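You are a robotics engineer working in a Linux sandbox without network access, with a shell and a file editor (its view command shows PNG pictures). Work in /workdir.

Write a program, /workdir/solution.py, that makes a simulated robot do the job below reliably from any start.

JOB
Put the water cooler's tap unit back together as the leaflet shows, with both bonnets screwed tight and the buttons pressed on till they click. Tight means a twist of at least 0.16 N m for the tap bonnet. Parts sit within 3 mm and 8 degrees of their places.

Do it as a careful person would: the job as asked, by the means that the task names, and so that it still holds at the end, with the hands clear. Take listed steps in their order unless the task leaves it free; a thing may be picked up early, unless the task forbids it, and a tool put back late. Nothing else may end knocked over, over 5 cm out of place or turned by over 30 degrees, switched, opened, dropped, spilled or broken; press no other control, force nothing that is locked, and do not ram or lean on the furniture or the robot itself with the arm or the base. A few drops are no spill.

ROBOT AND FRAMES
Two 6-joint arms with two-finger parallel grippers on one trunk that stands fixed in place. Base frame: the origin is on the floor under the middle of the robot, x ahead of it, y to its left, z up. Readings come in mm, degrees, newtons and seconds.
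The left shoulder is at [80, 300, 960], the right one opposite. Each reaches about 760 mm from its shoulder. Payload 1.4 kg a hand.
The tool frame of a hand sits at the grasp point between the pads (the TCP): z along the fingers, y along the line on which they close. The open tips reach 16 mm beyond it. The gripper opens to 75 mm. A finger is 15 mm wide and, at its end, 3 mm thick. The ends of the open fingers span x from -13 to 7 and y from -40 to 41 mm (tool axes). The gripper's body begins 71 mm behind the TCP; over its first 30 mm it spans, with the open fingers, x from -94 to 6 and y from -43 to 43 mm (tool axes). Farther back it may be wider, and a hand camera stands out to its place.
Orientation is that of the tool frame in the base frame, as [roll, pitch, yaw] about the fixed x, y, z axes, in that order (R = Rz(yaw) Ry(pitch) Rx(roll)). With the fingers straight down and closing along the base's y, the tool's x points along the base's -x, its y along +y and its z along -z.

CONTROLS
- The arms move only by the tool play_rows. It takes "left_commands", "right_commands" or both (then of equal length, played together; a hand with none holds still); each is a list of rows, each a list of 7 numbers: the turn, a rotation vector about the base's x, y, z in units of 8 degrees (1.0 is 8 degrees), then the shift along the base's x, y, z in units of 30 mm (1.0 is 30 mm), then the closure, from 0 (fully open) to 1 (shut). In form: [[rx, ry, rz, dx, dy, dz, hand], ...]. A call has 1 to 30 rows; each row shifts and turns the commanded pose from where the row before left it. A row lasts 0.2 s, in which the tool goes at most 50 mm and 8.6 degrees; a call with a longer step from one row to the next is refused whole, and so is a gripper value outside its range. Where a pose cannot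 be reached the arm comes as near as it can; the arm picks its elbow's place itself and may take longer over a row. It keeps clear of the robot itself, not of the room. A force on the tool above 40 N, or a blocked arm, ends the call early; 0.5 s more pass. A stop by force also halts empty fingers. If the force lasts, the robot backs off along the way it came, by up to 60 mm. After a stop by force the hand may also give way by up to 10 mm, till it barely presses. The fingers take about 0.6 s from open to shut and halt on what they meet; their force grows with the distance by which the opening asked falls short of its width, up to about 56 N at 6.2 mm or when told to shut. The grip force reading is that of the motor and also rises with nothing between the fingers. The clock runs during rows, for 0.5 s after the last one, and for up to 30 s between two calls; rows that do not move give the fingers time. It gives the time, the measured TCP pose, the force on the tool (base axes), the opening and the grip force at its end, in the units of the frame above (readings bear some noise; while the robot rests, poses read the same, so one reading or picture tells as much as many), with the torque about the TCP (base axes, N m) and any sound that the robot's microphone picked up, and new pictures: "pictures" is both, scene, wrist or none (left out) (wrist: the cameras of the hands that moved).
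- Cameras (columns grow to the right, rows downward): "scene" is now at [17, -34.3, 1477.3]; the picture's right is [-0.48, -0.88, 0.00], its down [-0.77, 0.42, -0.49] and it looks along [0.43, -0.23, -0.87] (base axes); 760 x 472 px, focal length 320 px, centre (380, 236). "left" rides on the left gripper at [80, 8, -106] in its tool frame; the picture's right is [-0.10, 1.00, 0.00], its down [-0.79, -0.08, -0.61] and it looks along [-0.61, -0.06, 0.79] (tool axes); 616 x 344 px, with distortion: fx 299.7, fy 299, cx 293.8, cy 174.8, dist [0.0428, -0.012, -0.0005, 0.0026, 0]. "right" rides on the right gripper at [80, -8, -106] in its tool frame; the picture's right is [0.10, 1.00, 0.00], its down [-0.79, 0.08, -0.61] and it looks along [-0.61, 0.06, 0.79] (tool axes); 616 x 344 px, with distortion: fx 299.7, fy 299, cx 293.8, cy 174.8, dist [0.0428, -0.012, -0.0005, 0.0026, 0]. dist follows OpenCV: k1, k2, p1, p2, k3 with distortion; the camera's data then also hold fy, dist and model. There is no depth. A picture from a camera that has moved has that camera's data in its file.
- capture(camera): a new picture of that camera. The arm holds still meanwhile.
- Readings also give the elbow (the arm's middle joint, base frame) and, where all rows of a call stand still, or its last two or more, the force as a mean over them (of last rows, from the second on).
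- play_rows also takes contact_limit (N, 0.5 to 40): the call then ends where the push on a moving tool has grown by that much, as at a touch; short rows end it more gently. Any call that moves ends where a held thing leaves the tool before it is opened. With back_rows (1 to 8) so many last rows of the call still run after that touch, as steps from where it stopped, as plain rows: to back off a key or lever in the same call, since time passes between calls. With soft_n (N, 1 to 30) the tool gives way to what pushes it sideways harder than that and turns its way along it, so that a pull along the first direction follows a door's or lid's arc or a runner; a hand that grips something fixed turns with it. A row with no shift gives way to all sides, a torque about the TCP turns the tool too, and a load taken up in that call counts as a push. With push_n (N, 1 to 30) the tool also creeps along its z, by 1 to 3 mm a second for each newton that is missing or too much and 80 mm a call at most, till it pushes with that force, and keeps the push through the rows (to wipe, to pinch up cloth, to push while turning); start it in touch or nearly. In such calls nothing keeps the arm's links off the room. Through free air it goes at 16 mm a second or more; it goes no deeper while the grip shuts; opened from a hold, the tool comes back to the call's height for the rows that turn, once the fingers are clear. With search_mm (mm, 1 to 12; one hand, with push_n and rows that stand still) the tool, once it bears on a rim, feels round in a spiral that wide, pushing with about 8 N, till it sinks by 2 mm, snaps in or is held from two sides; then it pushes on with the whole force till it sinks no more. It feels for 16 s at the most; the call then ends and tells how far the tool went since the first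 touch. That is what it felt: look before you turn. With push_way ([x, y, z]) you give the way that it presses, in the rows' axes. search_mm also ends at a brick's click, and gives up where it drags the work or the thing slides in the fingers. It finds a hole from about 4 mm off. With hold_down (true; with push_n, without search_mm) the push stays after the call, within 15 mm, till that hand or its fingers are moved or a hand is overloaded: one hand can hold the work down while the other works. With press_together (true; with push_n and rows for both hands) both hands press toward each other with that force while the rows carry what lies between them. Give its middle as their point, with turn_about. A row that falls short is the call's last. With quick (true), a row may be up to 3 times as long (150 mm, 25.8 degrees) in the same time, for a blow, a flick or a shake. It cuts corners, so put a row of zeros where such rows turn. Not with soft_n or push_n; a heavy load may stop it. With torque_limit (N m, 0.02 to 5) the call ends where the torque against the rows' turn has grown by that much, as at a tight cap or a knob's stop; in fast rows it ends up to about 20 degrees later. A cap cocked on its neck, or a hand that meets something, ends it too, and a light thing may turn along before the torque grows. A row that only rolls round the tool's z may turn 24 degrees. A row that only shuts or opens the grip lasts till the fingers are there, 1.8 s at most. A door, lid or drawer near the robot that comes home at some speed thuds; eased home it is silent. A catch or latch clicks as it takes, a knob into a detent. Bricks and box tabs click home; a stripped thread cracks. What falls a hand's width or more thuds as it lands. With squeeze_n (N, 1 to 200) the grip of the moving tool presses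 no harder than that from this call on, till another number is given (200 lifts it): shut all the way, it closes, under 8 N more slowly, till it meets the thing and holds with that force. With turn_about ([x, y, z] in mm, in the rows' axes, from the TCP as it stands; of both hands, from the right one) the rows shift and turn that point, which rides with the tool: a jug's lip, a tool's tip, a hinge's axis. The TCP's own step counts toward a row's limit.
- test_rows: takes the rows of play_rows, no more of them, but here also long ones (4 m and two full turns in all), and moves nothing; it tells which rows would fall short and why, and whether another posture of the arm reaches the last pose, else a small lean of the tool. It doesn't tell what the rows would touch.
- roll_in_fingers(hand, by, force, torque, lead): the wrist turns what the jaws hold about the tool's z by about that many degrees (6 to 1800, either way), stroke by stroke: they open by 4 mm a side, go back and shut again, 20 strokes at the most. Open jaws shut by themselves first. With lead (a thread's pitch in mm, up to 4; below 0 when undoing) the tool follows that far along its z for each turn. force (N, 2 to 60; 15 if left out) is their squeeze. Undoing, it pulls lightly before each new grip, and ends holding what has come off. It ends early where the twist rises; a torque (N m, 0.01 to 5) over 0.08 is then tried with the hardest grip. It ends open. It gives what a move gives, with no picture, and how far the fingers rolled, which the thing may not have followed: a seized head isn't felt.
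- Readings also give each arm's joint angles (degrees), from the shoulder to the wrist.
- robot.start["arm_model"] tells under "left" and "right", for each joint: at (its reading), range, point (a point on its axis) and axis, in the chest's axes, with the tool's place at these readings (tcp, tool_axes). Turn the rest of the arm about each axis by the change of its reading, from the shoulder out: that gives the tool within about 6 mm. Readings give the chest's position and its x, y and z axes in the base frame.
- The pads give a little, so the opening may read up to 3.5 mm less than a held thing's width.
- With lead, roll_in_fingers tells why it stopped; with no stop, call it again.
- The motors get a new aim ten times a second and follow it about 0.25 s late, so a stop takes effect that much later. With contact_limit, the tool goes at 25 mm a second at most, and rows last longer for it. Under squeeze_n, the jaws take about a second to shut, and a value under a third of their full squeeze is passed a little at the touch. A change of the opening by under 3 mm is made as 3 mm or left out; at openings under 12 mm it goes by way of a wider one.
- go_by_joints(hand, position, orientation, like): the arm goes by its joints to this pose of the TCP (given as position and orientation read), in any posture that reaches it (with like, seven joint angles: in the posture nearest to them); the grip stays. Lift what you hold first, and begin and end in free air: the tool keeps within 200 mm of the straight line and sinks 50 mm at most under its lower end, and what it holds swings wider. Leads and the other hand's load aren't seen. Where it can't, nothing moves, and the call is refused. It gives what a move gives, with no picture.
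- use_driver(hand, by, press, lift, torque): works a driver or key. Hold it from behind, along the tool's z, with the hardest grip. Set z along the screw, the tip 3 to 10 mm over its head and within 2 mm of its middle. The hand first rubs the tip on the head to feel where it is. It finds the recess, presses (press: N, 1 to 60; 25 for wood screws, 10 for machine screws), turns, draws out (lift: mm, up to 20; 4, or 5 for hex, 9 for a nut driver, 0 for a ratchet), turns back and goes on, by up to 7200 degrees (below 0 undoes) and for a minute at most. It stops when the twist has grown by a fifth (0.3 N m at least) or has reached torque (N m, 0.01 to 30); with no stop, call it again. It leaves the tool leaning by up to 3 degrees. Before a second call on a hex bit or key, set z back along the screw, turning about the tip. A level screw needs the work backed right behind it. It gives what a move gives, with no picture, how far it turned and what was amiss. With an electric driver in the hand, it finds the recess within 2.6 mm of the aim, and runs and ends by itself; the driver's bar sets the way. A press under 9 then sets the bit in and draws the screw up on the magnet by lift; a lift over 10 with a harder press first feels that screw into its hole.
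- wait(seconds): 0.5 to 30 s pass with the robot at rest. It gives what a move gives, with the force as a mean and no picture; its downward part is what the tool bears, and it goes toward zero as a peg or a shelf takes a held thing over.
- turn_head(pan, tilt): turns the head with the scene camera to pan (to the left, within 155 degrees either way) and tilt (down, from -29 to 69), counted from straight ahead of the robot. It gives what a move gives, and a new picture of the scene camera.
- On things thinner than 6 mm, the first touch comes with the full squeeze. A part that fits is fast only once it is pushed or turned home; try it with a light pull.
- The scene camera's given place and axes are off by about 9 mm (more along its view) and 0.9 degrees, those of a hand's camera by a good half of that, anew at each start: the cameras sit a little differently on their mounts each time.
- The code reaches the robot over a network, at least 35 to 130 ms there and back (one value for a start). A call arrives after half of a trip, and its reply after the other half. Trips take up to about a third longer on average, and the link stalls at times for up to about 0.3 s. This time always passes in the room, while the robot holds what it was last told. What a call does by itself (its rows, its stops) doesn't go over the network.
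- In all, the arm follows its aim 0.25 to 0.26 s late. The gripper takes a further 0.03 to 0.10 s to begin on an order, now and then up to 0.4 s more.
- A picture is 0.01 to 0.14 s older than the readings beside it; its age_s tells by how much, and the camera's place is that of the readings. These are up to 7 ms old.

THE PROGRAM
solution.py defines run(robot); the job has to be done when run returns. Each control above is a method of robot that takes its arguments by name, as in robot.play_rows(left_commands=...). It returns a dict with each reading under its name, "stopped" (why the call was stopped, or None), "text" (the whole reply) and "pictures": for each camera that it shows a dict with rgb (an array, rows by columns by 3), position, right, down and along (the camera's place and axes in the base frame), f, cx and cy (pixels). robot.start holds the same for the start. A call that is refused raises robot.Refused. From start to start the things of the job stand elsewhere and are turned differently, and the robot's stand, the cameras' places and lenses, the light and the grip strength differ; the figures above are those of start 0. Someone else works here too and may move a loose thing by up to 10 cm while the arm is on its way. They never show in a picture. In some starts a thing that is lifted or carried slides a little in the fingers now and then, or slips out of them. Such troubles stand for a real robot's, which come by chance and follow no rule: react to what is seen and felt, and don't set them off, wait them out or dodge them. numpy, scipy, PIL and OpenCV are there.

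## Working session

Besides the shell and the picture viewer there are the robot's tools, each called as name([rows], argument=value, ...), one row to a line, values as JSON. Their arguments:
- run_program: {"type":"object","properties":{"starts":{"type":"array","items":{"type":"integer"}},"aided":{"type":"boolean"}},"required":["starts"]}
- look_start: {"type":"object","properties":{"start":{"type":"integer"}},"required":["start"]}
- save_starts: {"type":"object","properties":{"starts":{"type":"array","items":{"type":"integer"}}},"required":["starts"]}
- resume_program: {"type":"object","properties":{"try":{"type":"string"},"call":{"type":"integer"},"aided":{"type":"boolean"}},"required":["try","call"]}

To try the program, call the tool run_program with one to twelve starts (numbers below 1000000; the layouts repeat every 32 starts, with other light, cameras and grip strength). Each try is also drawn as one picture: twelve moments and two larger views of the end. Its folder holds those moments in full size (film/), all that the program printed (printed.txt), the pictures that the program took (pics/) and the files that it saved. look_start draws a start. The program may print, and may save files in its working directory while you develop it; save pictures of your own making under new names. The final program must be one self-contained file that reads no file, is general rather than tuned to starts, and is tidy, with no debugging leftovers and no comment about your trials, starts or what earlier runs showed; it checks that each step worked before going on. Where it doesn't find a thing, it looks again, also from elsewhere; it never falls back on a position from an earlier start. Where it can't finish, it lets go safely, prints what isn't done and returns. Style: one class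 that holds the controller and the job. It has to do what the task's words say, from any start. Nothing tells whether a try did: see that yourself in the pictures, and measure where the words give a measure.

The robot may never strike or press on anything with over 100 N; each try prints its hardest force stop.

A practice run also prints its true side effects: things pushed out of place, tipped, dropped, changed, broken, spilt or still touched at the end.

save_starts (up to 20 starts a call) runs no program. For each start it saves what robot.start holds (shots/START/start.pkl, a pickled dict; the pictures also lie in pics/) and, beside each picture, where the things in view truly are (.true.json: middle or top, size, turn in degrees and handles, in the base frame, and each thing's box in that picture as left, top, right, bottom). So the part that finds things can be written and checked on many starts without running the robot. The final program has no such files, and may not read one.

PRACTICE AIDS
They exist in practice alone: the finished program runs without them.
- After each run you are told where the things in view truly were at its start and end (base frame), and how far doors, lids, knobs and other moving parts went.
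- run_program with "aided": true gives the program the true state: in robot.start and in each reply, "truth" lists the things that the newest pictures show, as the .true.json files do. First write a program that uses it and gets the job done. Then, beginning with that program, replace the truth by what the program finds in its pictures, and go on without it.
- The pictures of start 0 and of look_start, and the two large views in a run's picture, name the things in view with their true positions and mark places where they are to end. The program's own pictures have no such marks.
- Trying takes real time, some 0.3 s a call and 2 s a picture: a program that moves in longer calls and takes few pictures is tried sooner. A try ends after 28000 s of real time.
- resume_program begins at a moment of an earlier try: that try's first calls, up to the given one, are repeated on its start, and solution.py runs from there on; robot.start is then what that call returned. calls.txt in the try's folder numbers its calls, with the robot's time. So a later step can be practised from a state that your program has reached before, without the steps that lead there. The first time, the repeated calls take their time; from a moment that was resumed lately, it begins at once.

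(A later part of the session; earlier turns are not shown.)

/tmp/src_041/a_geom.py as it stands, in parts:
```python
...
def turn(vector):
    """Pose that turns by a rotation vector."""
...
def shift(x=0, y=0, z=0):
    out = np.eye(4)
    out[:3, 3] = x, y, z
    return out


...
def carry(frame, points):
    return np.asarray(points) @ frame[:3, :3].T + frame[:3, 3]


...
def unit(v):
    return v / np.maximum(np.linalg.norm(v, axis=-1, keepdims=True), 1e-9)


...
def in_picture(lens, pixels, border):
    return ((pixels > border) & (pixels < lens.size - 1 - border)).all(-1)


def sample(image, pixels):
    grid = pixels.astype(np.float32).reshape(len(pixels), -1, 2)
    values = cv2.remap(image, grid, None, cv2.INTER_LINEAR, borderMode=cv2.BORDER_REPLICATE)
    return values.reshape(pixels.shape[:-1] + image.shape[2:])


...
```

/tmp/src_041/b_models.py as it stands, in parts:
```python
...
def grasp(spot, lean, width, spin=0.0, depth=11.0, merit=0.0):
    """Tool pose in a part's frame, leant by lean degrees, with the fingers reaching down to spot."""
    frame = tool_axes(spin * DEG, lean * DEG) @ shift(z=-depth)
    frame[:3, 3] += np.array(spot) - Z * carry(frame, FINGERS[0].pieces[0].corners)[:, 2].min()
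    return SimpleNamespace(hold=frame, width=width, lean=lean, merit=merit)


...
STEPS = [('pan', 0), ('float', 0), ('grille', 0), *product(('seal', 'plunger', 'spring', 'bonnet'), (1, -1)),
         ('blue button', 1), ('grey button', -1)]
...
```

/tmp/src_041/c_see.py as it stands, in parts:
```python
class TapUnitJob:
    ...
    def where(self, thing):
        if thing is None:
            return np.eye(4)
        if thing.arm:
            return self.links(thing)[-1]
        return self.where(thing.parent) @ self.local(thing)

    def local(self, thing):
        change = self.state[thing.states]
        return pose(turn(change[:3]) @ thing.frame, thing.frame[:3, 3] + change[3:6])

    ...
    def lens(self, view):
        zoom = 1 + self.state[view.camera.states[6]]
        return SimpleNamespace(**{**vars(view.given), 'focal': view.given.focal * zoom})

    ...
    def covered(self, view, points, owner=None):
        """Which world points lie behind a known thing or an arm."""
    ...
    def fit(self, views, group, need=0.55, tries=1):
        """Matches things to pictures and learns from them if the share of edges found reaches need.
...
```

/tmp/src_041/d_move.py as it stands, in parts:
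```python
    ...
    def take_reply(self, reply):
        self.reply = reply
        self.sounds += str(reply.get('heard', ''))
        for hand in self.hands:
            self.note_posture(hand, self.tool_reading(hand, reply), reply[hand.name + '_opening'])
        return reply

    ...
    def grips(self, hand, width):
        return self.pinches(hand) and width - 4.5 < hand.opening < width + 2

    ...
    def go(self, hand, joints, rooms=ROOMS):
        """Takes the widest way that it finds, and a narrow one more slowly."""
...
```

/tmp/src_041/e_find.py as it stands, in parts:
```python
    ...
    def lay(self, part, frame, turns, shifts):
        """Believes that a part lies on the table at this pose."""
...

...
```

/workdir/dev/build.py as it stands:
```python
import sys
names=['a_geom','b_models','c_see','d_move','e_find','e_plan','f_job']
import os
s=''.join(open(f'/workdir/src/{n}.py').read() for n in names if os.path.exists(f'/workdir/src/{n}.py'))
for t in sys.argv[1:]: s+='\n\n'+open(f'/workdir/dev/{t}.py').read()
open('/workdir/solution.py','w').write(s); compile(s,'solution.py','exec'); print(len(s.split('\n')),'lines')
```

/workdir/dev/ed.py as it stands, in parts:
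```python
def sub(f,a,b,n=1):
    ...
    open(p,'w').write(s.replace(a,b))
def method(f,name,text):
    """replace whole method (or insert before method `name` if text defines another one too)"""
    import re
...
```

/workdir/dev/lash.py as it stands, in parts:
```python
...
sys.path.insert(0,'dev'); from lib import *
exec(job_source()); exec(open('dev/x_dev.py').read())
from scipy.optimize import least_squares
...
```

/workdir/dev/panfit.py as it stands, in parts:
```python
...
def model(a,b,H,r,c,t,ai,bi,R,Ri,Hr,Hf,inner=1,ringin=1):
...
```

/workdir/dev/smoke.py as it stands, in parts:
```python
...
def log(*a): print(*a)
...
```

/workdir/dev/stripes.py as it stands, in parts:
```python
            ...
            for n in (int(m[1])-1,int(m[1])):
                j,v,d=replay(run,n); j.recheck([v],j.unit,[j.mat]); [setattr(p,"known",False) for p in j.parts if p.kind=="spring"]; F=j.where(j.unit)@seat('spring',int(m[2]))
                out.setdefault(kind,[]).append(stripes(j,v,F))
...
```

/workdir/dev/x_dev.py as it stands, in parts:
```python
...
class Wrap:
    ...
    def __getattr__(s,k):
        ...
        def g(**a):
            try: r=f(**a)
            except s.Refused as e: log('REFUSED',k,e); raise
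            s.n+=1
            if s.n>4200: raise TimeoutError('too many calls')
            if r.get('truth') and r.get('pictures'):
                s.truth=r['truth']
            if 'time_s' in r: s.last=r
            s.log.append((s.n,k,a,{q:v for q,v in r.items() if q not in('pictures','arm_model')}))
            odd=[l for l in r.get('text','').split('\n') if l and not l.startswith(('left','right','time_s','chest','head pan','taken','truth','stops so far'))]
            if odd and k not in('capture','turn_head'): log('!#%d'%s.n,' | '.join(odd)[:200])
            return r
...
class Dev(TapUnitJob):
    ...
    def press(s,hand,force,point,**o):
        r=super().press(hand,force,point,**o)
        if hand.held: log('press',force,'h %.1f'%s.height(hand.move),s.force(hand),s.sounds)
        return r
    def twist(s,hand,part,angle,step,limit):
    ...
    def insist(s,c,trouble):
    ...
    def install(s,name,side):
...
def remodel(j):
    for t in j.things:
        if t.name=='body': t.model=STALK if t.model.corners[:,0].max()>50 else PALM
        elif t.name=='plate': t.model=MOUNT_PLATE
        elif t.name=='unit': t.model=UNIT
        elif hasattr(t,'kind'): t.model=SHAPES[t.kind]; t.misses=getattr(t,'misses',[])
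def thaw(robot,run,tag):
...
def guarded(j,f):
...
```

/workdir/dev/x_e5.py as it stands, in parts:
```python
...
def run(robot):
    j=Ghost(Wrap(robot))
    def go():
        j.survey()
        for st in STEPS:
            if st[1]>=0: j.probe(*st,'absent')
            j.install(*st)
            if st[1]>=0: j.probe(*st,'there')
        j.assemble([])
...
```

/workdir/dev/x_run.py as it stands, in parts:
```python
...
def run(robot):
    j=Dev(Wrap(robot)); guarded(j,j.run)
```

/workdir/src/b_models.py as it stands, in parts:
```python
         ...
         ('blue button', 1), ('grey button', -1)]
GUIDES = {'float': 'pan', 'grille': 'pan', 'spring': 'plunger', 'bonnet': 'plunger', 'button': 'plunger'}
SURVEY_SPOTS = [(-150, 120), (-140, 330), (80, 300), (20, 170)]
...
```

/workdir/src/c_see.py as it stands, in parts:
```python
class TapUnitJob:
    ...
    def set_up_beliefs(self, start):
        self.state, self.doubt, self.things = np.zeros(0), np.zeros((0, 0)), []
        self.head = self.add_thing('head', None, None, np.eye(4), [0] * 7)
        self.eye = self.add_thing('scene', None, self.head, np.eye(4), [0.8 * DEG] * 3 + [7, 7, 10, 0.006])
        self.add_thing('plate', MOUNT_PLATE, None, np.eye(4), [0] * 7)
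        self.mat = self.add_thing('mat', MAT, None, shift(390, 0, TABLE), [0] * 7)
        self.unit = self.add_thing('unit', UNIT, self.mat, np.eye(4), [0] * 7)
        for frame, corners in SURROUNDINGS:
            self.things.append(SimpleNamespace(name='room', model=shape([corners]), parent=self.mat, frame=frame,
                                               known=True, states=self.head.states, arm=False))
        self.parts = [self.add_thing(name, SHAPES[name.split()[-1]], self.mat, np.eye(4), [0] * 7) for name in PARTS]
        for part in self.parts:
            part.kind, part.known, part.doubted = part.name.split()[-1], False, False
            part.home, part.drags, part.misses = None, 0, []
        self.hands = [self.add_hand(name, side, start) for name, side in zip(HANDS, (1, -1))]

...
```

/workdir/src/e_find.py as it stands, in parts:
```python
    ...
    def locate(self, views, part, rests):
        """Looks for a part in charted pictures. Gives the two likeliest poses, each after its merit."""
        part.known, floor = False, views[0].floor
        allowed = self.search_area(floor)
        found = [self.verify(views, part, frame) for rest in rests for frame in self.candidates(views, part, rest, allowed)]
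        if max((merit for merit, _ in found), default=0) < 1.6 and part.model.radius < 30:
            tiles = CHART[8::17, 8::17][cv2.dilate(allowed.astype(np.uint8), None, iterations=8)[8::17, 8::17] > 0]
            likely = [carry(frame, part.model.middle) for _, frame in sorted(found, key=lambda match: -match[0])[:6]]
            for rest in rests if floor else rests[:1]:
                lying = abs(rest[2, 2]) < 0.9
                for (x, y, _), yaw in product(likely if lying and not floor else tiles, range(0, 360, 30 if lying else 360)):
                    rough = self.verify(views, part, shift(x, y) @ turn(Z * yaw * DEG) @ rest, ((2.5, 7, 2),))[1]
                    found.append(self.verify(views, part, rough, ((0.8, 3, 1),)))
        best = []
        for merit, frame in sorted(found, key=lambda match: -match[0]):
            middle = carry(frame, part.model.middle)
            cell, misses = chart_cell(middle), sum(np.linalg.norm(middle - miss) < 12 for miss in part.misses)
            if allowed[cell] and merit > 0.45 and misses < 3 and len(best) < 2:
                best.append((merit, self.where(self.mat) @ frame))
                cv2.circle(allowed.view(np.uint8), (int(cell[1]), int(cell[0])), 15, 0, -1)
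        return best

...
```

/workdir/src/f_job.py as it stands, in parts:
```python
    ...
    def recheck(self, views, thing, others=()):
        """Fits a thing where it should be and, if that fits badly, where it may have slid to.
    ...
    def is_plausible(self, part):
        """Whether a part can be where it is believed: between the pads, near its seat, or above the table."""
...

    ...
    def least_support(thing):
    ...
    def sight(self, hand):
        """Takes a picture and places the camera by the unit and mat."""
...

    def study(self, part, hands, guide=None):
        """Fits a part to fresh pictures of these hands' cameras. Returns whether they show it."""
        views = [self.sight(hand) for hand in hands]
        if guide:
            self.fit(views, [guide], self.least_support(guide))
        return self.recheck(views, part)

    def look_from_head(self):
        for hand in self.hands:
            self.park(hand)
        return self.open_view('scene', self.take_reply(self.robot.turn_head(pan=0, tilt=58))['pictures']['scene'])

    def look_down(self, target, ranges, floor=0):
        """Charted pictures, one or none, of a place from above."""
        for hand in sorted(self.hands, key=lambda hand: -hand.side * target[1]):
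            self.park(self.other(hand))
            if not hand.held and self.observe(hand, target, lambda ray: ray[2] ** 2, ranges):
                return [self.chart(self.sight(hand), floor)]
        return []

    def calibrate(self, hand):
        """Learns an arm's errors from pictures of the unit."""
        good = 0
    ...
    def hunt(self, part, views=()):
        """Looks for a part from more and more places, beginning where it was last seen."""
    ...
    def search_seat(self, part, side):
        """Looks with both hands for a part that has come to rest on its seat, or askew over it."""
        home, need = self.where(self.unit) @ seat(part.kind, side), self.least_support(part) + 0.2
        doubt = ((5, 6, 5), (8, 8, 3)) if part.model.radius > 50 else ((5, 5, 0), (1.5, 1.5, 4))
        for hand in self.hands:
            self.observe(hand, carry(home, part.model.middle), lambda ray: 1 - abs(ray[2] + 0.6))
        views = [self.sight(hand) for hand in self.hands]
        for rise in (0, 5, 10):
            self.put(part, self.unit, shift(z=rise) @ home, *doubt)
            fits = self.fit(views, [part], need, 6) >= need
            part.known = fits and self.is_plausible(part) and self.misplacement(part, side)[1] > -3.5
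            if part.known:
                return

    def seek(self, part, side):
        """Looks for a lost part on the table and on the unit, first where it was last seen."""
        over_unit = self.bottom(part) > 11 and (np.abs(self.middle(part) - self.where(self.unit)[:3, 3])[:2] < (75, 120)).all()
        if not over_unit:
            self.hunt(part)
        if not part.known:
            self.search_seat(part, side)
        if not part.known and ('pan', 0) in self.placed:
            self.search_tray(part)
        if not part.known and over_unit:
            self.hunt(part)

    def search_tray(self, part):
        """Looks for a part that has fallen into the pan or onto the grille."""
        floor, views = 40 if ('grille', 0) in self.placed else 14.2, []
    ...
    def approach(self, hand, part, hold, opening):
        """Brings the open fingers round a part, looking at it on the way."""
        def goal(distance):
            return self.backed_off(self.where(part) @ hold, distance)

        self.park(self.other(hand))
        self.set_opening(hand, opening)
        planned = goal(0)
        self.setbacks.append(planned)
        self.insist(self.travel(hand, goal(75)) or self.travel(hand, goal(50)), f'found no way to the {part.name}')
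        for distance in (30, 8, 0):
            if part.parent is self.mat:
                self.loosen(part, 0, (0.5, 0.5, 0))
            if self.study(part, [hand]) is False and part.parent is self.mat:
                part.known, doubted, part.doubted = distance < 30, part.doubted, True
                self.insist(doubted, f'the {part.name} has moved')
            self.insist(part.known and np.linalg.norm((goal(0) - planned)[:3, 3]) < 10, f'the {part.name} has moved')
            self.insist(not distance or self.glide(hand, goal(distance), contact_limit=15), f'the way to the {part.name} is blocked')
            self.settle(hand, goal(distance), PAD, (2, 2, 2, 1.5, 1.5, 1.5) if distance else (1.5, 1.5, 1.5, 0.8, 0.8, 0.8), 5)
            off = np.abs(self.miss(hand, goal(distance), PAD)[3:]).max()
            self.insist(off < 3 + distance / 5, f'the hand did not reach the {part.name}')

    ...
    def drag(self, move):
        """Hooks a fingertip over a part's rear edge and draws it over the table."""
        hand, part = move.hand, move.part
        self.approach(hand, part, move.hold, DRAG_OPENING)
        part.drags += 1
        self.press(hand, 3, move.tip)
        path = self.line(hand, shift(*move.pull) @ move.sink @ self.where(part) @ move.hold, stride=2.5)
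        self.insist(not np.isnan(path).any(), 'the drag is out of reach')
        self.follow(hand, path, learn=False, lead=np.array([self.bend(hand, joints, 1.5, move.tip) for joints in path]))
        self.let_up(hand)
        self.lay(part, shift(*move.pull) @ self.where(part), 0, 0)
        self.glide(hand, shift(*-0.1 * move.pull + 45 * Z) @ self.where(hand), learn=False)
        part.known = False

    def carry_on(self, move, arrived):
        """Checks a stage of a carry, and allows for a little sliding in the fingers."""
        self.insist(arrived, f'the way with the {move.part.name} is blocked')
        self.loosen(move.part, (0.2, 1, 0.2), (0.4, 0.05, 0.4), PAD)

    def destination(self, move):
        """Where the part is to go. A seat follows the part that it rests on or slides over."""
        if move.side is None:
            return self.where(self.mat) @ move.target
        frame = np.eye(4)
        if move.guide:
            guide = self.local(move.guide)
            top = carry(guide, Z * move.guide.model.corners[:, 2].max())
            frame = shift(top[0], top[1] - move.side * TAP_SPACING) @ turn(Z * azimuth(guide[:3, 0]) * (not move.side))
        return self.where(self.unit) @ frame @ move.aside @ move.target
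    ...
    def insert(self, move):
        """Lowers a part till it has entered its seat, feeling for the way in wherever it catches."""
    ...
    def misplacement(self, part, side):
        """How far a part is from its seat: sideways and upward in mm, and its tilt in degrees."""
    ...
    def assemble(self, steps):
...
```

```bash
cd /workdir && export OMP_NUM_THREADS=1 OPENBLAS_NUM_THREADS=1; sed -i 's/^                j,v,d=replay(run,n); j.recheck(\[v\],j.unit,\[j.mat\]);/                j,v,d=replay(run,n); j.recheck([v],j.unit,[j.mat]); [setattr(p,"known",False) for p in j.parts if p.kind=="spring"];/' dev/stripes.py; timeout 550 python3 dev/stripes.py
```

```text
04019 dict_values([array([0.01, 0.01, 0.01, 0.02]), array([0.22, 0.22, 0.16, 0.1 ])])
04021 dict_values([array([0.02, 0.01, 0.02, 0.03]), array([0.13, 0.09, 0.17, 0.09])])
04022 dict_values([array([0.01, 0.01, 0.01, 0.01]), array([0.16, 0.09, 0.17,  nan])])
042100 dict_values([array([0.01, 0.02, 0.01, 0.01]), array([0.21, 0.17, 0.12, 0.16])])
04249 dict_values([array([0.02, 0.01, 0.01, 0.01]), array([0.09, 0.16, 0.14, 0.11])])
04250 dict_values([array([0.01, 0.01, 0.01, 0.  ]), array([0.14, 0.15, 0.13, 0.24])])
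04255 dict_values([array([0.02, 0.02, 0.01, 0.01]), array([0.1 , 0.12, 0.15, 0.12])])
04256 dict_values([array([0.02, 0.01, 0.01, 0.01]), array([0.24, 0.07, 0.17, 0.11])])
04427 dict_values([array([0.02, 0.01, 0.01, 0.01]), array([0.26, 0.17, 0.24, 0.13])])
04430 dict_values([array([0.01, 0.01, 0.01, 0.01]), array([0.25, 0.06])])
04451 dict_values([array([0.01, 0.  ]), array([0.07, 0.13])])
04454 dict_values([array([0.01, 0.02, 0.02, 0.01]), array([0.29, 0.11, 0.15,  nan])])
04461 dict_values([array([0.02, 0.02, 0.02, 0.01]), array([0.25, 0.07, 0.19, 0.09])])
034102 dict_values([array([0.01, 0.01, 0.01, 0.01]), array([0.25, 0.17, 0.21, 0.22])])
034105 dict_values([array([0.01, 0.01, 0.01, 0.01]), array([0.12, 0.14, 0.23, 0.14])])
034107 dict_values([array([0.01, 0.01, 0.02, 0.01]), array([0.12, 0.2 , 0.13, 0.13])])
03497 dict_values([array([0.02, 0.01]), array([0.15, 0.22])])
03499 dict_values([array([0.01, 0.01, 0.02, 0.  ]), array([0.18, 0.2 , 0.19, 0.18])])Traceback (most recent call last):
  File "/workdir/dev/stripes.py", line 11, in <module>
    run=os.path.basename(run); T=open(f'/workdir/runs/{run}/dev.txt').read(); out={}
                                 ~~~~^^^^^^^^^^^^^^^^^^^^^^^^^^^^^^^^
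FileNotFoundError: [Errno 2] No such file or directory: '/workdir/runs/035_start99/dev.txt'
```

```bash
cd /workdir && export OMP_NUM_THREADS=1 OPENBLAS_NUM_THREADS=1; cp -r src /tmp/src_044; python3 - <<'EOF'
import sys; sys.path.insert(0,'dev')
from ed import *
method('f_job','study','''
    def study(self, part, hands, guide=None):
        """Fits a part to fresh pictures of these hands' cameras. Returns whether they show it."""
        views = [self.sight(hand) for hand in hands]
        if guide:
            self.fit(views, [guide], self.least_support(guide))
        seen = self.recheck(views, part)
        if part.parent is self.mat and part.kind in ALIKE_AT_BOTH_ENDS:
            self.check_way_round(views, part)
        return seen

    def check_way_round(self, views, part):
        """Weighs a loose part's pose against the one with its ends swapped, and takes that where it keeps fitting better."""
        kept, middle, supports = (self.state.copy(), self.doubt.copy(), part.frame), part.model.middle, []
        for frame in [self.where(part) @ shift(*middle) @ turn(Y * angle) @ shift(*-middle) for angle in (0, np.pi)]:
            self.lay(part, frame, 3, 1.5)
            supports.append(self.fit(views, [part], np.inf, 2))
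        lead = part.lead + (supports[0] - supports[1]) * (max(supports) > 0.65)
        part.lead = min(lead if lead > -0.08 else -lead, 0.3)
        self.insist(lead > -0.08, f'the {part.name} lies the other way round')
        self.state, self.doubt, part.frame = kept
''')
sub('b_models',"GUIDES = {","ALIKE_AT_BOTH_ENDS = ('seal', 'bonnet', 'button')\nGUIDES = {")
sub('c_see',"part.home, part.drags, part.misses = None, 0, []","part.home, part.drags, part.misses, part.lead = None, 0, [], 0")
sub('e_find',"part.known, floor = False, views[0].floor","part.known, part.lead, floor = False, 0, views[0].floor")
sub('d_move',"""        if hand.held:
            self.insist(self.grips""","""        if hand.held and not self.grips(hand, hand.move.grasp.width):
            self.take_reply(self.robot.wait(seconds=1))
            self.insist(self.grips""")
sub('f_job',"""            part.known = fits and self.is_plausible(part) and self.misplacement(part, side)[1] > -3.5
            if part.known:
                return
""","""            part.known = False
            fits = fits and (part.kind != 'spring' or any(self.shows_coils(view, part) for view in views))
            if fits and self.is_plausible(part) and self.misplacement(part, side)[1] > -3.5:
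                part.known = True
                return

    def shows_coils(self, view, part):
        \"\"\"Whether a picture is striped along a spring's axis, which a bare stem is not.\"\"\"
        heights = np.linspace(4, 16, 25)
        spots = carry(self.where(part), heights[:, None] * Z)
        pixels, fronts = self.pixels(view, spots), spots + 6.5 * unit(self.where(view.camera)[:3, 3] - spots)
        if self.covered(view, fronts).any() or not in_picture(self.lens(view), pixels, 4).all():
            return False
        shades = sample(np.log(view.rgb.astype(np.float32).mean(2) + 10), pixels[None])[0]
        return np.std(shades - np.polyval(np.polyfit(heights, shades, 2), heights)) > 0.05
""")
sub('f_job',"""        if not part.known and ('pan', 0) in self.placed:
            self.search_tray(part)
        if not part.known and over_unit:
            self.hunt(part)
""","""        if not part.known and over_unit:
            self.hunt(part)
        if not part.known and ('pan', 0) in self.placed:
            self.search_tray(part)
""")
sub('f_job',"""                part.known, doubted, part.doubted = distance < 30, part.doubted, True
""","""                part.known, doubted, part.doubted = distance < 30, part.doubted, True
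                if not part.known:
                    part.misses.append(carry(self.local(part), part.model.middle))
""")
sub('dev/x_dev',"s.n>4200","s.n>3000")
sub('dev/x_dev',"t.misses=getattr(t,'misses',[])","t.misses=getattr(t,'misses',[]); t.lead=getattr(t,'lead',0)")
sub('dev/x_e4',"""    def go():
        for st in STEPS: j.install(*st)
        j.assemble([])
    guarded(j,go)""","    guarded(j,j.run)")
EOF
grep -n "misses" src/*.py; python3 dev/build.py x_dev x_run; cat dev/smoke.py; timeout 500 python3 dev/smoke.py 031_start71 | tail -5
```

```text
src/c_see.py:21:            part.home, part.drags, part.misses, part.lead = None, 0, [], 0
src/e_find.py:121:            cell, misses = chart_cell(middle), sum(np.linalg.norm(middle - miss) < 12 for miss in part.misses)
src/e_find.py:122:            if allowed[cell] and merit > 0.45 and misses < 3 and len(best) < 2:
src/f_job.py:237:                    part.misses.append(carry(self.local(part), part.model.middle))
src/f_job.py:251:            part.misses.append(carry(self.local(part), part.model.middle))
src/f_job.py:252:            part.known = len(part.misses) < 2 or any(part is seated for seated in self.placed.values())
src/f_job.py:260:        part.misses.clear()
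2383 lines
import sys,resource
sys.path.insert(0,'/workdir/dev'); from lib import *
exec(job_source())
def log(*a): print(*a)
run=sys.argv[1]; N=[int(f[-8:-4]) for f in sorted(glob.glob('/workdir/runs/%s/v*.pkl'%run))][5:14]; V=[]
for n in N:
    j,v,d=replay(run,n); j.fit([v],[j.unit,j.mat],.5); V.append(j.chart(v))
for p in j.parts:
    f=j.locate(V,p,RESTS[p.kind][:1])
    if f: j.lay(p,f[0][1],3,1.5)
print(resource.getrusage(0).ru_maxrss/1e3,'MB',time.process_time())
locate 9 plunger [(2.6, [472.0, -153.0, 766.0]), (1.6, [421.0, -279.0, 766.0])]
locate 9 grey button [(2.5, [424.0, -279.0, 748.0]), (0.8, [449.0, 371.0, 748.0])]
locate 9 spring [(2.8, [381.0, -350.0, 749.0]), (2.0, [308.0, 2.0, 749.0])]
locate 9 spring [(2.0, [308.0, 2.0, 749.0]), (0.5, [162.0, 369.0, 749.0])]
345.704 MB 9.162058937
```

```bash
cd /workdir && cat src/a_geom.py; cat dev/build.py dev/lib.py; awk 'length>120' src/[a-f]_*.py | wc -l
```

```text
"""Reassembles the tap unit of a water cooler with two soft arms and their cameras.

Lengths are in mm, angles in radians unless a name says otherwise, poses are 4 x 4 matrices.
"""
from itertools import product
from types import SimpleNamespace

import cv2
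import numpy as np
from scipy.spatial import ConvexHull
from scipy.spatial.transform import Rotation

DEG = np.pi / 180
X, Y, Z = np.eye(3)
HANDS = ('left', 'right')
TABLE = 740.0


# ---------------------------------------------------------------- poses

def skew(v):
    return np.array([[0, -v[2], v[1]], [v[2], 0, -v[0]], [-v[1], v[0], 0]])


def turn(vector):
    """Pose that turns by a rotation vector."""
    angle, out = np.linalg.norm(vector), np.eye(4)
    if angle > 1e-12:
        k = skew(vector) / angle
        out[:3, :3] += np.sin(angle) * k + (1 - np.cos(angle)) * k @ k
    return out


def shift(x=0, y=0, z=0):
    out = np.eye(4)
    out[:3, 3] = x, y, z
    return out


def pose(rotation, position):
    out = shift(*position)
    out[:3, :3] = rotation[:3, :3]
    return out


def inverse(frame):
    return pose(frame[:3, :3].T, -frame[:3, 3] @ frame[:3, :3])


def carry(frame, points):
    return np.asarray(points) @ frame[:3, :3].T + frame[:3, 3]


def rotation_vector(frame):
    return Rotation.from_matrix(frame[:3, :3]).as_rotvec()


def unit(v):
    return v / np.maximum(np.linalg.norm(v, axis=-1, keepdims=True), 1e-9)


def azimuth(v):
    return np.arctan2(v[1], v[0])


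def tool_axes(heading, lean, roll=0.0):
    """Tool that points down, leant forward by lean along heading, then rolled about itself."""
    return turn(Z * heading) @ turn(Y * (np.pi - lean)) @ turn(Z * roll)


# ---------------------------------------------------------------- the arm

JOINT_AXES = np.array([Z, Y, Y, Y, X, Z])
LINKS = np.array([[0, 0, 0], [20, 0, 0], [0, 0, 264], [-60, 0, 245], [0, 0, 74], [0, 0, 0]])
WRIST_TO_TCP = np.array([44.0, 0, 166.2])
JOINT_LOW = np.array([-140, -85, 22, -86, -84, -115]) * DEG
JOINT_HIGH = np.array([140, 115, 170, 86, 84, 115]) * DEG


def forward(base, joints):
    """Frames of the six joints, then that of the tool."""
    frames = [shift(*base)]
    for link, axis, angle in zip(LINKS, JOINT_AXES, joints):
        frames.append(frames[-1] @ pose(turn(axis * angle), link))
    return np.array(frames[1:] + [frames[-1] @ shift(*WRIST_TO_TCP)])


def joint_twists(frames, about):
    """Turn and shift of a point on the tool per radian of each joint, as columns."""
    axes = np.einsum('jab,jb->ja', frames[:6, :3, :3], JOINT_AXES)
    return np.vstack([axes.T, np.cross(axes, about - frames[:6, :3, 3]).T])


def backward(base, tool):
    """Joint angles for a tool pose, elbow up; NaN where it is out of reach."""
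    wrist = carry(tool, -WRIST_TO_TCP) - base
    heading = azimuth(wrist)
    axes = turn(-Z * heading) @ tool
    pitch = np.arctan2(axes[0, 2], axes[2, 2]) % (2 * np.pi)
    out = np.hypot(*wrist[:2]) - LINKS[1, 0] - LINKS[4, 2] * np.sin(pitch)
    up = wrist[2] - LINKS[4, 2] * np.cos(pitch)
    upper, fore = np.linalg.norm(LINKS[2:4], axis=1)
    cosine = (out ** 2 + up ** 2 - upper ** 2 - fore ** 2) / (2 * upper * fore)
    if abs(cosine) > 1:
        return np.full(6, np.nan)
    bend = np.arccos(cosine)
    shoulder = np.arctan2(out, up) - np.arctan2(fore * np.sin(bend), upper + fore * cosine)
    elbow = bend - np.arctan2(LINKS[3, 0], LINKS[3, 2])
    return np.array([heading, shoulder, elbow, pitch - shoulder - elbow,
                     -np.arcsin(np.clip(axes[1, 2], -1, 1)), np.arctan2(axes[1, 0], axes[1, 1])])


def slack(joints):
    """Angle left to the nearest joint limit; below zero for an impossible posture."""
    return np.nan_to_num(np.minimum(joints - JOINT_LOW, JOINT_HIGH - joints), nan=-1).min()


# ---------------------------------------------------------------- shapes

def ring(radius, z, sides=24):
    angle = np.arange(sides) * 2 * np.pi / sides
    return np.column_stack([np.cos(angle) * radius * 1.005, np.sin(angle) * radius * 1.005,
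                            np.full(sides, z)])


def lathe(*profile, sides=24):
    """Corners of a round piece given as (radius, height) pairs."""
    return np.vstack([ring(radius, z, sides) for radius, z in profile])


def oblong(x, y, z, corner=0.0):
    """Outline of a level rectangle over the ranges x and y, with round corners."""
    points = []
    for quarter, (i, j) in enumerate(((1, 1), (0, 1), (0, 0), (1, 0))):
        for angle in (quarter + np.linspace(0, 1, 4 if corner else 1)) * np.pi / 2:
            points.append([x[i] + corner * (np.cos(angle) + 1 - 2 * i),
                           y[j] + corner * (np.sin(angle) + 1 - 2 * j), z])
    return np.array(points, float)


def block(x, y, z, corner=0.0):
    return np.vstack([oblong(x, y, level, corner) for level in z])


def soft_block(x, y, z, radius, corner=0.0):
    """Corners of a box whose edges are all rounded, the upright ones by at least corner."""
    levels = []
    for angle in np.linspace(0, np.pi / 2, 4):
        inset, rise = radius * (1 - np.cos(angle)), radius * (1 - np.sin(angle))
        levels.append(block((x[0] + inset, x[1] - inset), (y[0] + inset, y[1] - inset),
                            (z[0] + rise, z[1] - rise), max(radius, corner) - inset + 0.01))
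    return np.vstack(levels)


def closed(line):
    return np.vstack([line, line[:1]])


def convex(corners):
    hull, middle = ConvexHull(corners), (corners.min(0) + corners.max(0)) / 2
    return SimpleNamespace(corners=corners, hull=hull, planes=np.unique(hull.equations.round(4), axis=0),
                           middle=middle, radius=np.linalg.norm(corners - middle, axis=1).max())


def shape(solids, lines=(), blanks=(), walls=None):
    """Model of convex solids, which show edges, marked lines, and blanks, which show none.

    A hollow thing gives the walls that really take up room and hide other things.
    """
    pieces, ends, faces, first = [convex(corners) for corners in [*solids, *blanks]], [], [], 0
    for piece in pieces[:len(solids)]:
        planes = piece.hull.equations
        for k, near in enumerate(piece.hull.neighbors.T):
            real = (near > np.arange(len(near))) & ((planes * planes[near])[:, :3].sum(1) < 0.9999)
            ends.append(np.delete(piece.hull.simplices, k, axis=1)[real] + first)
            faces.append(np.stack([planes[real], planes[near[real]]], axis=1))
        first += len(piece.corners)
    for line in lines:
        ends.append(np.arange(len(line) - 1)[:, None] + [first, first + 1])
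        faces.append(np.tile([0, 0, 0, 1.0], (len(line) - 1, 2, 1)))
        first += len(line)
    corners, faces = np.vstack([*solids, *lines, *blanks]), np.vstack(faces)
    middle = (corners.min(0) + corners.max(0)) / 2
    return SimpleNamespace(pieces=pieces, walls=[convex(wall) for wall in walls] if walls else pieces,
                           corners=corners, ends=np.vstack(ends), faces=faces, middle=middle,
                           sharp=(faces[:, 0, :3] * faces[:, 1, :3]).sum(1) < 0.65,
                           radius=np.linalg.norm(corners - middle, axis=1).max())


def skin(pieces, spacing):
    """Points spread over the surface of convex pieces."""
    points = []
    for piece in pieces:
        for a, b, c in piece.corners[piece.hull.simplices]:
            count = int(2 * max(np.linalg.norm([a - b, b - c, c - a], axis=1)) / spacing) + 1
            u, v = np.mgrid[:count + 1, :count + 1].reshape(2, -1, 1) / count
            points.append((a + u * (b - a) + v * (c - a))[(u + v)[:, 0] < 1.001])
    points = np.vstack(points)
    points = points[np.argsort(-np.linalg.norm(points - points.mean(0), axis=1))]
    return points[np.unique(np.floor(points / spacing).astype(int), axis=0, return_index=True)[1]]


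def bounds(frame, corners, margin=0.0):
    """Obstacle round the corners: its inverse pose, half sizes and the radius of its upright edges."""
    middle, half = (corners.min(0) + corners.max(0)) / 2, np.ptp(corners, axis=0) / 2
    is_round = np.linalg.norm((corners - middle)[:, :2], axis=1).max() < 1.05 * half[:2].min()
    return np.r_[inverse(frame @ shift(*middle))[:3].ravel(), half + margin, (half[:2].min() + margin) * is_round]


def distances(obstacles, points):
    """Signed distance from each obstacle to each point."""
    back, corner = obstacles[:, :12].reshape(-1, 3, 4), obstacles[:, 15:]
    x, y, z = (np.abs(back[..., :3] @ points.T + back[..., 3:]) - obstacles[:, 12:15, None]).swapaxes(0, 1)
    x, y = x + corner, y + corner
    flat = np.hypot(x.clip(0), y.clip(0)) + np.maximum(x, y).clip(max=0) - corner
    return np.hypot(flat.clip(0), z.clip(0)) + np.maximum(flat, z).clip(max=0)


def hidden(pieces, eye, points, margin):
    """Which points the pieces, grown by margin, hide from the eye."""
    out, rays = np.zeros(len(points), bool), eye - points
    length = np.maximum((rays ** 2).sum(1), 1e-9)
    for piece in pieces:
        along = np.clip(((piece.middle - points) * rays).sum(1) / length, 0, 1)
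        miss = np.linalg.norm(points + along[:, None] * rays - piece.middle, axis=1)
        near = np.flatnonzero((miss < piece.radius + margin) & ~out)
        if len(near):
            height = points[near] @ piece.planes[:, :3].T + piece.planes[:, 3] - margin
            rate = rays[near] @ piece.planes[:, :3].T
            crossing = -height / np.where(np.abs(rate) < 1e-9, 1e-9, rate)
            enter = np.where(rate <= -1e-9, crossing, 0).max(1).clip(0)
            leave = np.where(rate <= -1e-9, 1, crossing).min(1).clip(max=1)
            out[near] = enter < leave
    return out


# ---------------------------------------------------------------- pictures

def camera_pose(picture):
    axes = np.array([picture['right'], picture['down'], picture['along']], float).T
    return pose(Rotation.from_matrix(axes).as_matrix(), picture['position'])


def lens_of(picture):
    return SimpleNamespace(focal=np.array([picture['f'], picture.get('fy', picture['f'])]),
                           centre=np.array([picture['cx'], picture['cy']]),
                           dist=np.array(picture.get('dist', np.zeros(5)), float),
                           size=np.array(picture['rgb'].shape[1::-1]))


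def bend_rays(lens, flat):
    x, y = flat.T
    k1, k2, p1, p2, k3 = lens.dist
    r2 = np.minimum(x * x + y * y, 2.5)
    radial = 1 + r2 * (k1 + r2 * (k2 + r2 * k3))
    return np.column_stack([x * radial + 2 * p1 * x * y + p2 * (r2 + 2 * x * x),
                            y * radial + p1 * (r2 + 2 * y * y) + 2 * p2 * x * y])


def project(lens, points):
    """Pixels of points given in the camera's frame."""
    flat = np.clip(points[:, :2] / np.maximum(points[:, 2:], 1), -5, 5)
    return bend_rays(lens, flat) * lens.focal + lens.centre


def rays_of(lens, pixels):
    seen = (np.reshape(pixels, (-1, 2)) - lens.centre) / lens.focal
    flat = seen.copy()
    for _ in range(5):
        flat += seen - bend_rays(lens, flat)
    return np.column_stack([flat, np.ones(len(flat))])


def in_picture(lens, pixels, border):
    return ((pixels > border) & (pixels < lens.size - 1 - border)).all(-1)


def sample(image, pixels):
    grid = pixels.astype(np.float32).reshape(len(pixels), -1, 2)
    values = cv2.remap(image, grid, None, cv2.INTER_LINEAR, borderMode=cv2.BORDER_REPLICATE)
    return values.reshape(pixels.shape[:-1] + image.shape[2:])


def outline(model, lens, placed, spacing):
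    """Points along the edges that a model shows to a camera, with the edges' directions."""
    eye = inverse(placed)[:3, 3]
    front = model.faces[..., :3] @ eye + model.faces[..., 3] > 0
    rim = front[:, 0] != front[:, 1]
    edges = np.flatnonzero(rim | (model.sharp & front.all(1)))
    start, end = model.corners[model.ends[edges].T]
    depth = np.maximum(np.linalg.norm((start + end) / 2 - eye, axis=1), 40)
    across = np.linalg.norm(np.cross(end - start, unit((start + end) / 2 - eye)), axis=1)
    steps = np.r_[0, np.cumsum(across * lens.focal[0] / depth / spacing)]
    marks = np.arange(0.5, steps[-1])
    which = np.searchsorted(steps, marks) - 1
    share = (marks - steps[which]) / np.diff(steps)[which]
    points = start[which] + share[:, None] * (end - start)[which]
    way = unit(end - start)[which]
    outward = model.faces[edges[which], :, :3].sum(1) * rim[edges[which], None]
    way[(np.cross(way, points - eye) * outward).sum(1) < 0] *= -1
    return SimpleNamespace(points=points, way=way, rim=rim[edges[which]], edge=edges[which], share=share)


def subset(record, keep):
    return SimpleNamespace(**{name: value[keep] for name, value in vars(record).items()})


def pixel_rates(lens, camera, points):
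    """How the pixels of world points move with a twist (turn about the origin, shift)."""
    local = carry(inverse(camera), points)
    rates = np.zeros((len(points), 2, 3))
    rates[:, 0, 0] = rates[:, 1, 1] = 1
    rates[:, :, 2] = -local[:, :2] / local[:, 2:]
    rates = (rates * lens.focal[:, None] / local[:, 2, None, None]) @ camera[:3, :3].T
    return np.concatenate([np.cross(points[:, None], rates), rates], axis=2)


def edge_image(rgb):
    """Picture in which changes of hue count for more than shadows, scaled by its grain."""
    image = cv2.GaussianBlur(rgb.astype(np.float32), (0, 0), 0.6)
    red, green, blue = cv2.split(image)
    image = cv2.merge([(red + green + blue) / 3, 0.8 * (red - green), 0.6 * (blue - (red + green) / 2)])
    grain = np.median(np.linalg.norm(image[:, 2:] - image[:, :-2], axis=2))
    return image / max(grain, 1.0)


def find_edges(image, pixels, normals, reach):
    """Offset along each normal to the likeliest edge within reach, and that edge's strength."""
    steps = np.arange(-np.ceil(reach) - 1.5, np.ceil(reach) + 1.6, 0.5)
    tangents = normals[:, ::-1] * [1, -1]
    grid = (pixels[:, None, None] + steps[:, None, None] * normals[:, None, None]
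            + np.array([-1.2, 0, 1.2])[:, None] * tangents[:, None, None])
    profile = sample(image, grid).mean(2)
    slope, steps = np.linalg.norm(profile[:, 4:] - profile[:, :-4], axis=2), steps[2:-2]
    before, here, after = slope[:, :-2], slope[:, 1:-1], slope[:, 2:]
    merit = (here >= before) * (here > after) * np.sqrt(here) * np.exp(-0.7 * (steps[1:-1] / reach) ** 2)
    rows, best = np.arange(len(pixels)), merit.argmax(1)
    before, here, after = before[rows, best], here[rows, best], after[rows, best]
    offset = steps[1:-1][best] + 0.25 * (after - before) / np.maximum(2 * here - before - after, 1e-6)
    found = merit[rows, best] > 0
    return np.where(found, offset, 0), here * found


def edge_maps(image):
    """For eight directions, how clearly an edge with that normal runs through each pixel."""
    dx, dy = (cv2.Sobel(image, cv2.CV_32F, *order) / 4 for order in ((1, 0), (0, 1)))
    a, b = (cv2.GaussianBlur(v.sum(2), (0, 0), 0.8) for v in (dx * dx - dy * dy, 2 * dx * dy))
    power = cv2.GaussianBlur((dx * dx + dy * dy).sum(2), (0, 0), 0.8)
    clear = np.hypot(a, b) + 1e-6
    strength = clear / (power + 2.0) * power ** 0.25 / (power ** 0.25 + 1)
    return [strength * np.maximum((a * np.cos(t) + b * np.sin(t)) / clear, 0).astype(np.float32) ** 2
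            for t in np.arange(8, dtype=np.float32) * np.float32(np.pi / 4)]
import sys
names=['a_geom','b_models','c_see','d_move','e_find','e_plan','f_job']
import os
s=''.join(open(f'/workdir/src/{n}.py').read() for n in names if os.path.exists(f'/workdir/src/{n}.py'))
for t in sys.argv[1:]: s+='\n\n'+open(f'/workdir/dev/{t}.py').read()
open('/workdir/solution.py','w').write(s); compile(s,'solution.py','exec'); print(len(s.split('\n')),'lines')
import sys,pickle,time
sys.path.insert(0,'/workdir/dev')
from mont import load,mont,bright
import numpy as np
np.set_printoptions(precision=2,suppress=True,linewidth=220)
def source(*names): return ''.join(open('/workdir/src/'+n+'.py').read() for n in names)
def overlay(view,fits,sc=2,flip=True):
    import cv2
    im=cv2.resize(bright(view.rgb),None,fx=sc,fy=sc,interpolation=cv2.INTER_CUBIC)
    for pixels,normals,offsets,left,strength in fits:
        for p,n,o,l,s in zip(pixels,normals,offsets,left,strength):
            c=(0,255,0) if abs(l)<.8 and s>1.6 else (255,0,255) if s>1.6 else (255,160,0)
            u=((p+n*(o-l)+.5)*sc-.5); cv2.circle(im,tuple((u*8).astype(int).tolist()),8 if sc<3 else 12,c,-1,cv2.LINE_AA,3)
    return np.ascontiguousarray(im[::-1,::-1]) if flip and view.camera.name!='scene' else im
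def plot(Y,w=1500,h=300,labels=None,lim=None,grid=0.5):
    import cv2
    Y=np.array(Y,float); im=np.full((h,w,3),255,np.uint8); lo,hi=lim or (np.nanmin(Y),np.nanmax(Y))
    fy=lambda v:int(h-14-(v-lo)/(hi-lo+1e-9)*(h-24)); fx=lambda i:int(40+i*(w-50)/max(1,len(Y)-1))
    for g in np.arange(np.ceil(lo/grid)*grid,hi,grid): cv2.line(im,(40,fy(g)),(w,fy(g)),(210,210,210),1); cv2.putText(im,f'{g:.1f}',(2,fy(g)+4),0,.4,(0,0,0),1)
    C=[(255,0,0),(0,160,0),(0,0,255),(230,160,0),(200,0,200),(0,190,190),(0,0,0)]
    for k in range(Y.shape[1]):
        P=np.array([(fx(i),fy(v)) for i,v in enumerate(Y[:,k])]); cv2.polylines(im,[P],False,C[k%7],1,cv2.LINE_AA)
        for p in P: cv2.circle(im,tuple(p.tolist()),2,C[k%7],-1)
    for i,l in enumerate(labels or []): cv2.putText(im,l,(fx(i)-3,h-2),0,.4,(0,0,0),1)
    return im
def job_source(*extra):
    import os
    return source(*[n for n in ['a_geom','b_models','c_see','d_move','e_find','e_plan','f_job'] if os.path.exists(f'/workdir/src/{n}.py')])+'\n'+''.join(open('/workdir/dev/'+e+'.py').read() for e in ('x_dev',)+extra)
60
```

```bash
cd /workdir && awk 'length>120 {print FILENAME":"FNR": "$0}' src/a_geom.py src/b_models.py src/[c-f]_*.py | sed 's/^src\///'; python3 -m pyflakes --version; python3 -m black --version; python3 - <<'EOF'
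import re,ast
s=''.join(open(f'/workdir/src/{n}.py').read() for n in ['a_geom','b_models','c_see','d_move','e_find','e_plan','f_job'])
t=ast.parse(s); names=set()
for n in ast.walk(t):
    if isinstance(n,ast.FunctionDef): names.add(n.name)
    if isinstance(n,ast.Name) and isinstance(n.ctx,ast.Store) and n.id.isupper(): names.add(n.id)
    if isinstance(n,ast.Attribute) and isinstance(n.ctx,ast.Store): names.add(n.attr)
    if isinstance(n,ast.keyword) and n.arg: names.add(n.arg)
print([n for n in sorted(names) if len(re.findall(r'\b%s\b'%n,s))<2])
for f in ast.walk(t):
    if isinstance(f,ast.FunctionDef):
        st={n.id for n in ast.walk(f) if isinstance(n,ast.Name) and isinstance(n.ctx,ast.Store)}|{a.arg for a in f.args.args}
        ld={n.id for n in ast.walk(f) if isinstance(n,ast.Name) and isinstance(n.ctx,ast.Load)}
        if st-ld-{'_'}: print(f.name,st-ld-{'_'})
print(re.findall(r'\.(rim|edge|share|hull|lean|sharp)\b',s))
EOF
```

```text
b_models.py:57:                np.array([[x, y, z] for x, z in ((80, -103), (98, -118), (85, -134), (67, -120)) for y in (-21, 21)], float)])
b_models.py:141:     return [SimpleNamespace(hold=shift(z=length / 2) @ turn(X * side * np.pi / 2) @ shift(z=-depth), width=length, lean=0,
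b_models.py:149:     'pan': [grasp((x, 83.8, 12), lean, 2.3) for x, leans in ((-12, SIDE_LEANS[3:6]), (-4, SIDE_LEANS[4:])) for lean in leans]
b_models.py:163:     'button': round_grasps(3, 25.6, LEANS, 40) + round_grasps(7, 25.6, (56,), 20) + crosswise_grasps(8, 25.6, 7, FROM_TOP)
b_models.py:172: SQUEEZE = {'pan': 200, 'float': 20, 'grille': 200, 'seal': 20, 'plunger': 25, 'spring': 12, 'bonnet': 200, 'button': 200}
b_models.py:192:            'float': (-0.66, 1.6, -0.95, 0.3), 'seal': (-0.74, 0.97, -1.33, 0.28), 'blue button': (-0.24, -0.1, 0.58, 0.2),
b_models.py:193:            'grey button': (0.24, 0.35, -0.16, 0.11), 'plunger': (0.18, 0.38, -0.32, 0.14), 'spring': (-0.18, 0.26, -0.11, 0.14)}
b_models.py:228: FEELS = [(0, 0), (-1.5, 0), (0, 1.3), (1.5, 0), (0, -1.3), (-3, 0), (-1.5, 1.8), (1.5, 1.8), (3, 0), (1.5, -1.8), (-1.5, -1.8), (0, 0)]
b_models.py:229: HOME = {'pan': (3.5, 2), 'float': (2, 1.6), 'grille': (4, 3), 'seal': (3, 4), 'plunger': (3, 4), 'spring': (6, 6), 'bonnet': (7.7, 4)}
c_see.py:125:         """Adds doubt: turns in degrees about a point, and shifts, both in the parent's frame. A round part has no spin."""
c_see.py:190:             rate[:, :, 8 * number:8 * number + 8] = np.dstack([moves, moves[..., 3:] @ swell[..., None], here - lens.centre])
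c_see.py:233:                 merit += self.blurred_maps(view, blur)[bins[owners == number, None], row, column].sum(0, float) / len(pixels)
c_see.py:246:             offsets, strength = np.hstack([find_edges(view.image, pixels[owners == number], normals[owners == number], reach)
c_see.py:257:                                learnt=gain @ weighted @ rates @ spread.T, details=(traces, owners, pixels, normals, offsets, left, strength))
d_move.py:94:                 step = random.normal([-50, 0, 55], [45, 35, 55]) if attempt % 6 < 2 else random.normal([-10, 0, 15], [20, 70, 25])
d_move.py:95:                 via = backward(self.base(hand), shift(*step * random.uniform(0.5, 1.6)) @ self.links(hand, path[-1])[-1])
d_move.py:114:         self.skins['hand'] = padded(skin([tip], 4), 0), padded(skin(rest, 10), 1), padded(skin(PALM.pieces + STALK.pieces, 12), 2)
d_move.py:231:             cost = ((rates @ step - wanted) ** 2).sum() + ((rates * scatter) ** 2).sum() + ((step / (4 * DEG)) ** 2).sum()
d_move.py:281:             self.insist(self.go(hand, joints + self.joint_error(hand)), f'the {hand.name} hand did not get out of the way')
e_find.py:25:         free = cv2.resize(cv2.erode(free.astype(np.uint8), None), CHART.shape[1::-1], interpolation=cv2.INTER_NEAREST) > 0
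e_find.py:45:         chart = (sum(view.chart * view.weight[..., None] for view in views) / (weight[..., None] + 1e-9)).astype(np.float32)
e_find.py:53:             kernels = cv2.erode(footprint, None), cv2.dilate(footprint, None, iterations=5) - cv2.dilate(footprint, None)
e_find.py:84:                 rates = pixel_rates(view.lens, shift(*-middle) @ inverse(view.back), carry(frame, marks.points) - middle)
e_find.py:85:                 spots = (pixels + 0.5 + (rates[..., 2:5] @ steps.T).transpose(2, 0, 1)).astype(int).clip(0, view.lens.size - 1)
e_find.py:102:             allowed = (coarse[:, 0] > TABLE_EDGE) & np.all([distances(box[None], coarse)[0] > 5 for box in taken], axis=0)
e_find.py:109:         found = [self.verify(views, part, frame) for rest in rests for frame in self.candidates(views, part, rest, allowed)]
e_find.py:115:                 for (x, y, _), yaw in product(likely if lying and not floor else tiles, range(0, 360, 30 if lying else 360)):
e_find.py:147:         others = [self.middle(other) for other in self.parts if other.known and other.parent is self.mat and other is not part]
e_plan.py:16:         strain = 1.5 * joints[4] ** 2 + 0.5 * joints[5] ** 2 + np.interp(joints[2] / DEG, (24, 38, 55, 142, 160), (11, 2, 0, 0, 9))
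e_plan.py:17:         failed = sum(np.abs(frame - tried)[:3, :3].max() < 0.2 and np.linalg.norm(frame - tried) < 25 for tried in self.setbacks)
e_plan.py:37:         rated = [(self.rate_pose(hand, frame @ hold, opening, obstacles), frame) for frame in poses if (frame @ hold)[2, 2] < 0.2]
e_plan.py:40:             steps = shift(z=rise) @ tool, self.backed_off(tool, 20), self.backed_off(tool, 50), frame @ turn(-Z * twist) @ hold
e_plan.py:80:                     best = self.best_spin(hand, self.equal_poses(part, frame), grasp.hold, grasp.width + 6, rise, obstacles,
f_job.py:8:         obstacles, screens = (np.array([*self.obstacles(hand, without), *keep_clear]) for without in ((), [self.other(hand).held]))
f_job.py:61:         return np.linalg.norm(carry(self.local(part) @ part.parent.move.grasp.hold, PAD) - PAD) < 4 + part.model.radius / 5
f_job.py:86:         """Weighs a loose part's pose against the one with its ends swapped, and takes that where it keeps fitting better."""
f_job.py:150:             close = [] if part.known else self.look_down(carry(frame, part.model.middle), (210, 260, 320), views[0].floor)
f_job.py:200:         over_unit = self.bottom(part) > 11 and (np.abs(self.middle(part) - self.where(self.unit)[:3, 3])[:2] < (75, 120)).all()
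f_job.py:240:             self.insist(not distance or self.glide(hand, goal(distance), contact_limit=15), f'the way to the {part.name} is blocked')
f_job.py:241:             self.settle(hand, goal(distance), PAD, (2, 2, 2, 1.5, 1.5, 1.5) if distance else (1.5, 1.5, 1.5, 0.8, 0.8, 0.8), 5)
f_job.py:420:         move.aside = shift(*toe + [back, -move.end * inward, 0]) @ turn(move.end * np.array([-roll, 0, yaw]) * DEG) @ shift(*-toe)
f_job.py:437:         """Draws a tilted tray part forward under a light push till its low edge is at the rim, so that it falls in squarely."""
f_job.py:502:             self.carry_on(move, self.glide(hand, shift(z=depth + 5 - self.height(move)) @ self.where(hand), learn=False))
f_job.py:526:             if not (seen and self.sits(part, move.side)) and self.observe(hand, self.middle(part), lambda ray: 1 - abs(ray[2] + 0.6)):
f_job.py:554:         while angle < 60 * DEG and self.rate_pose(hand, axis @ turn(-Z * (angle + 10 * DEG)) @ inverse(axis) @ self.where(hand),
f_job.py:559:         self.release(move, self.unit, self.where(self.unit) @ shift(z=7) @ seat('bonnet', move.side), (1, 1, 0), (0.4, 0.4, 2))
f_job.py:579:             self.loosen(self.unit, (0, 0, 1.5 if jammed or tight else 0.3), (0.4, 0.4, 0), carry(self.local(self.unit), self.local(part)[:3, 3]))
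f_job.py:589:             back = [backward(self.base(hand), tool(spin)) for spin in np.linspace(now, first, int(abs(first - now) / DEG / 6) + 2)[1:]]
f_job.py:636:         parts = [part for part in self.parts if part.name == name and not any(part is other for other in self.placed.values())]
f_job.py:643:         parts = [part for part in parts if part.parent is self.unit and part.known] or [part for part in parts if part.known]
['__init__', 'borderMode', 'borderType', 'constant_values', 'dtype', 'full_matrices', 'interpolation', 'keepdims', 'rays_of', 'rcond', 'return_index', 'run', 'seconds', 'squeeze_n', 'torque_limit']
blurred_maps {'self'}
report_fit {'self'}
['hull', 'hull', 'hull', 'hull', 'sharp', 'lean']
python3.13: No module named pyflakes
python3.13: No module named black
```

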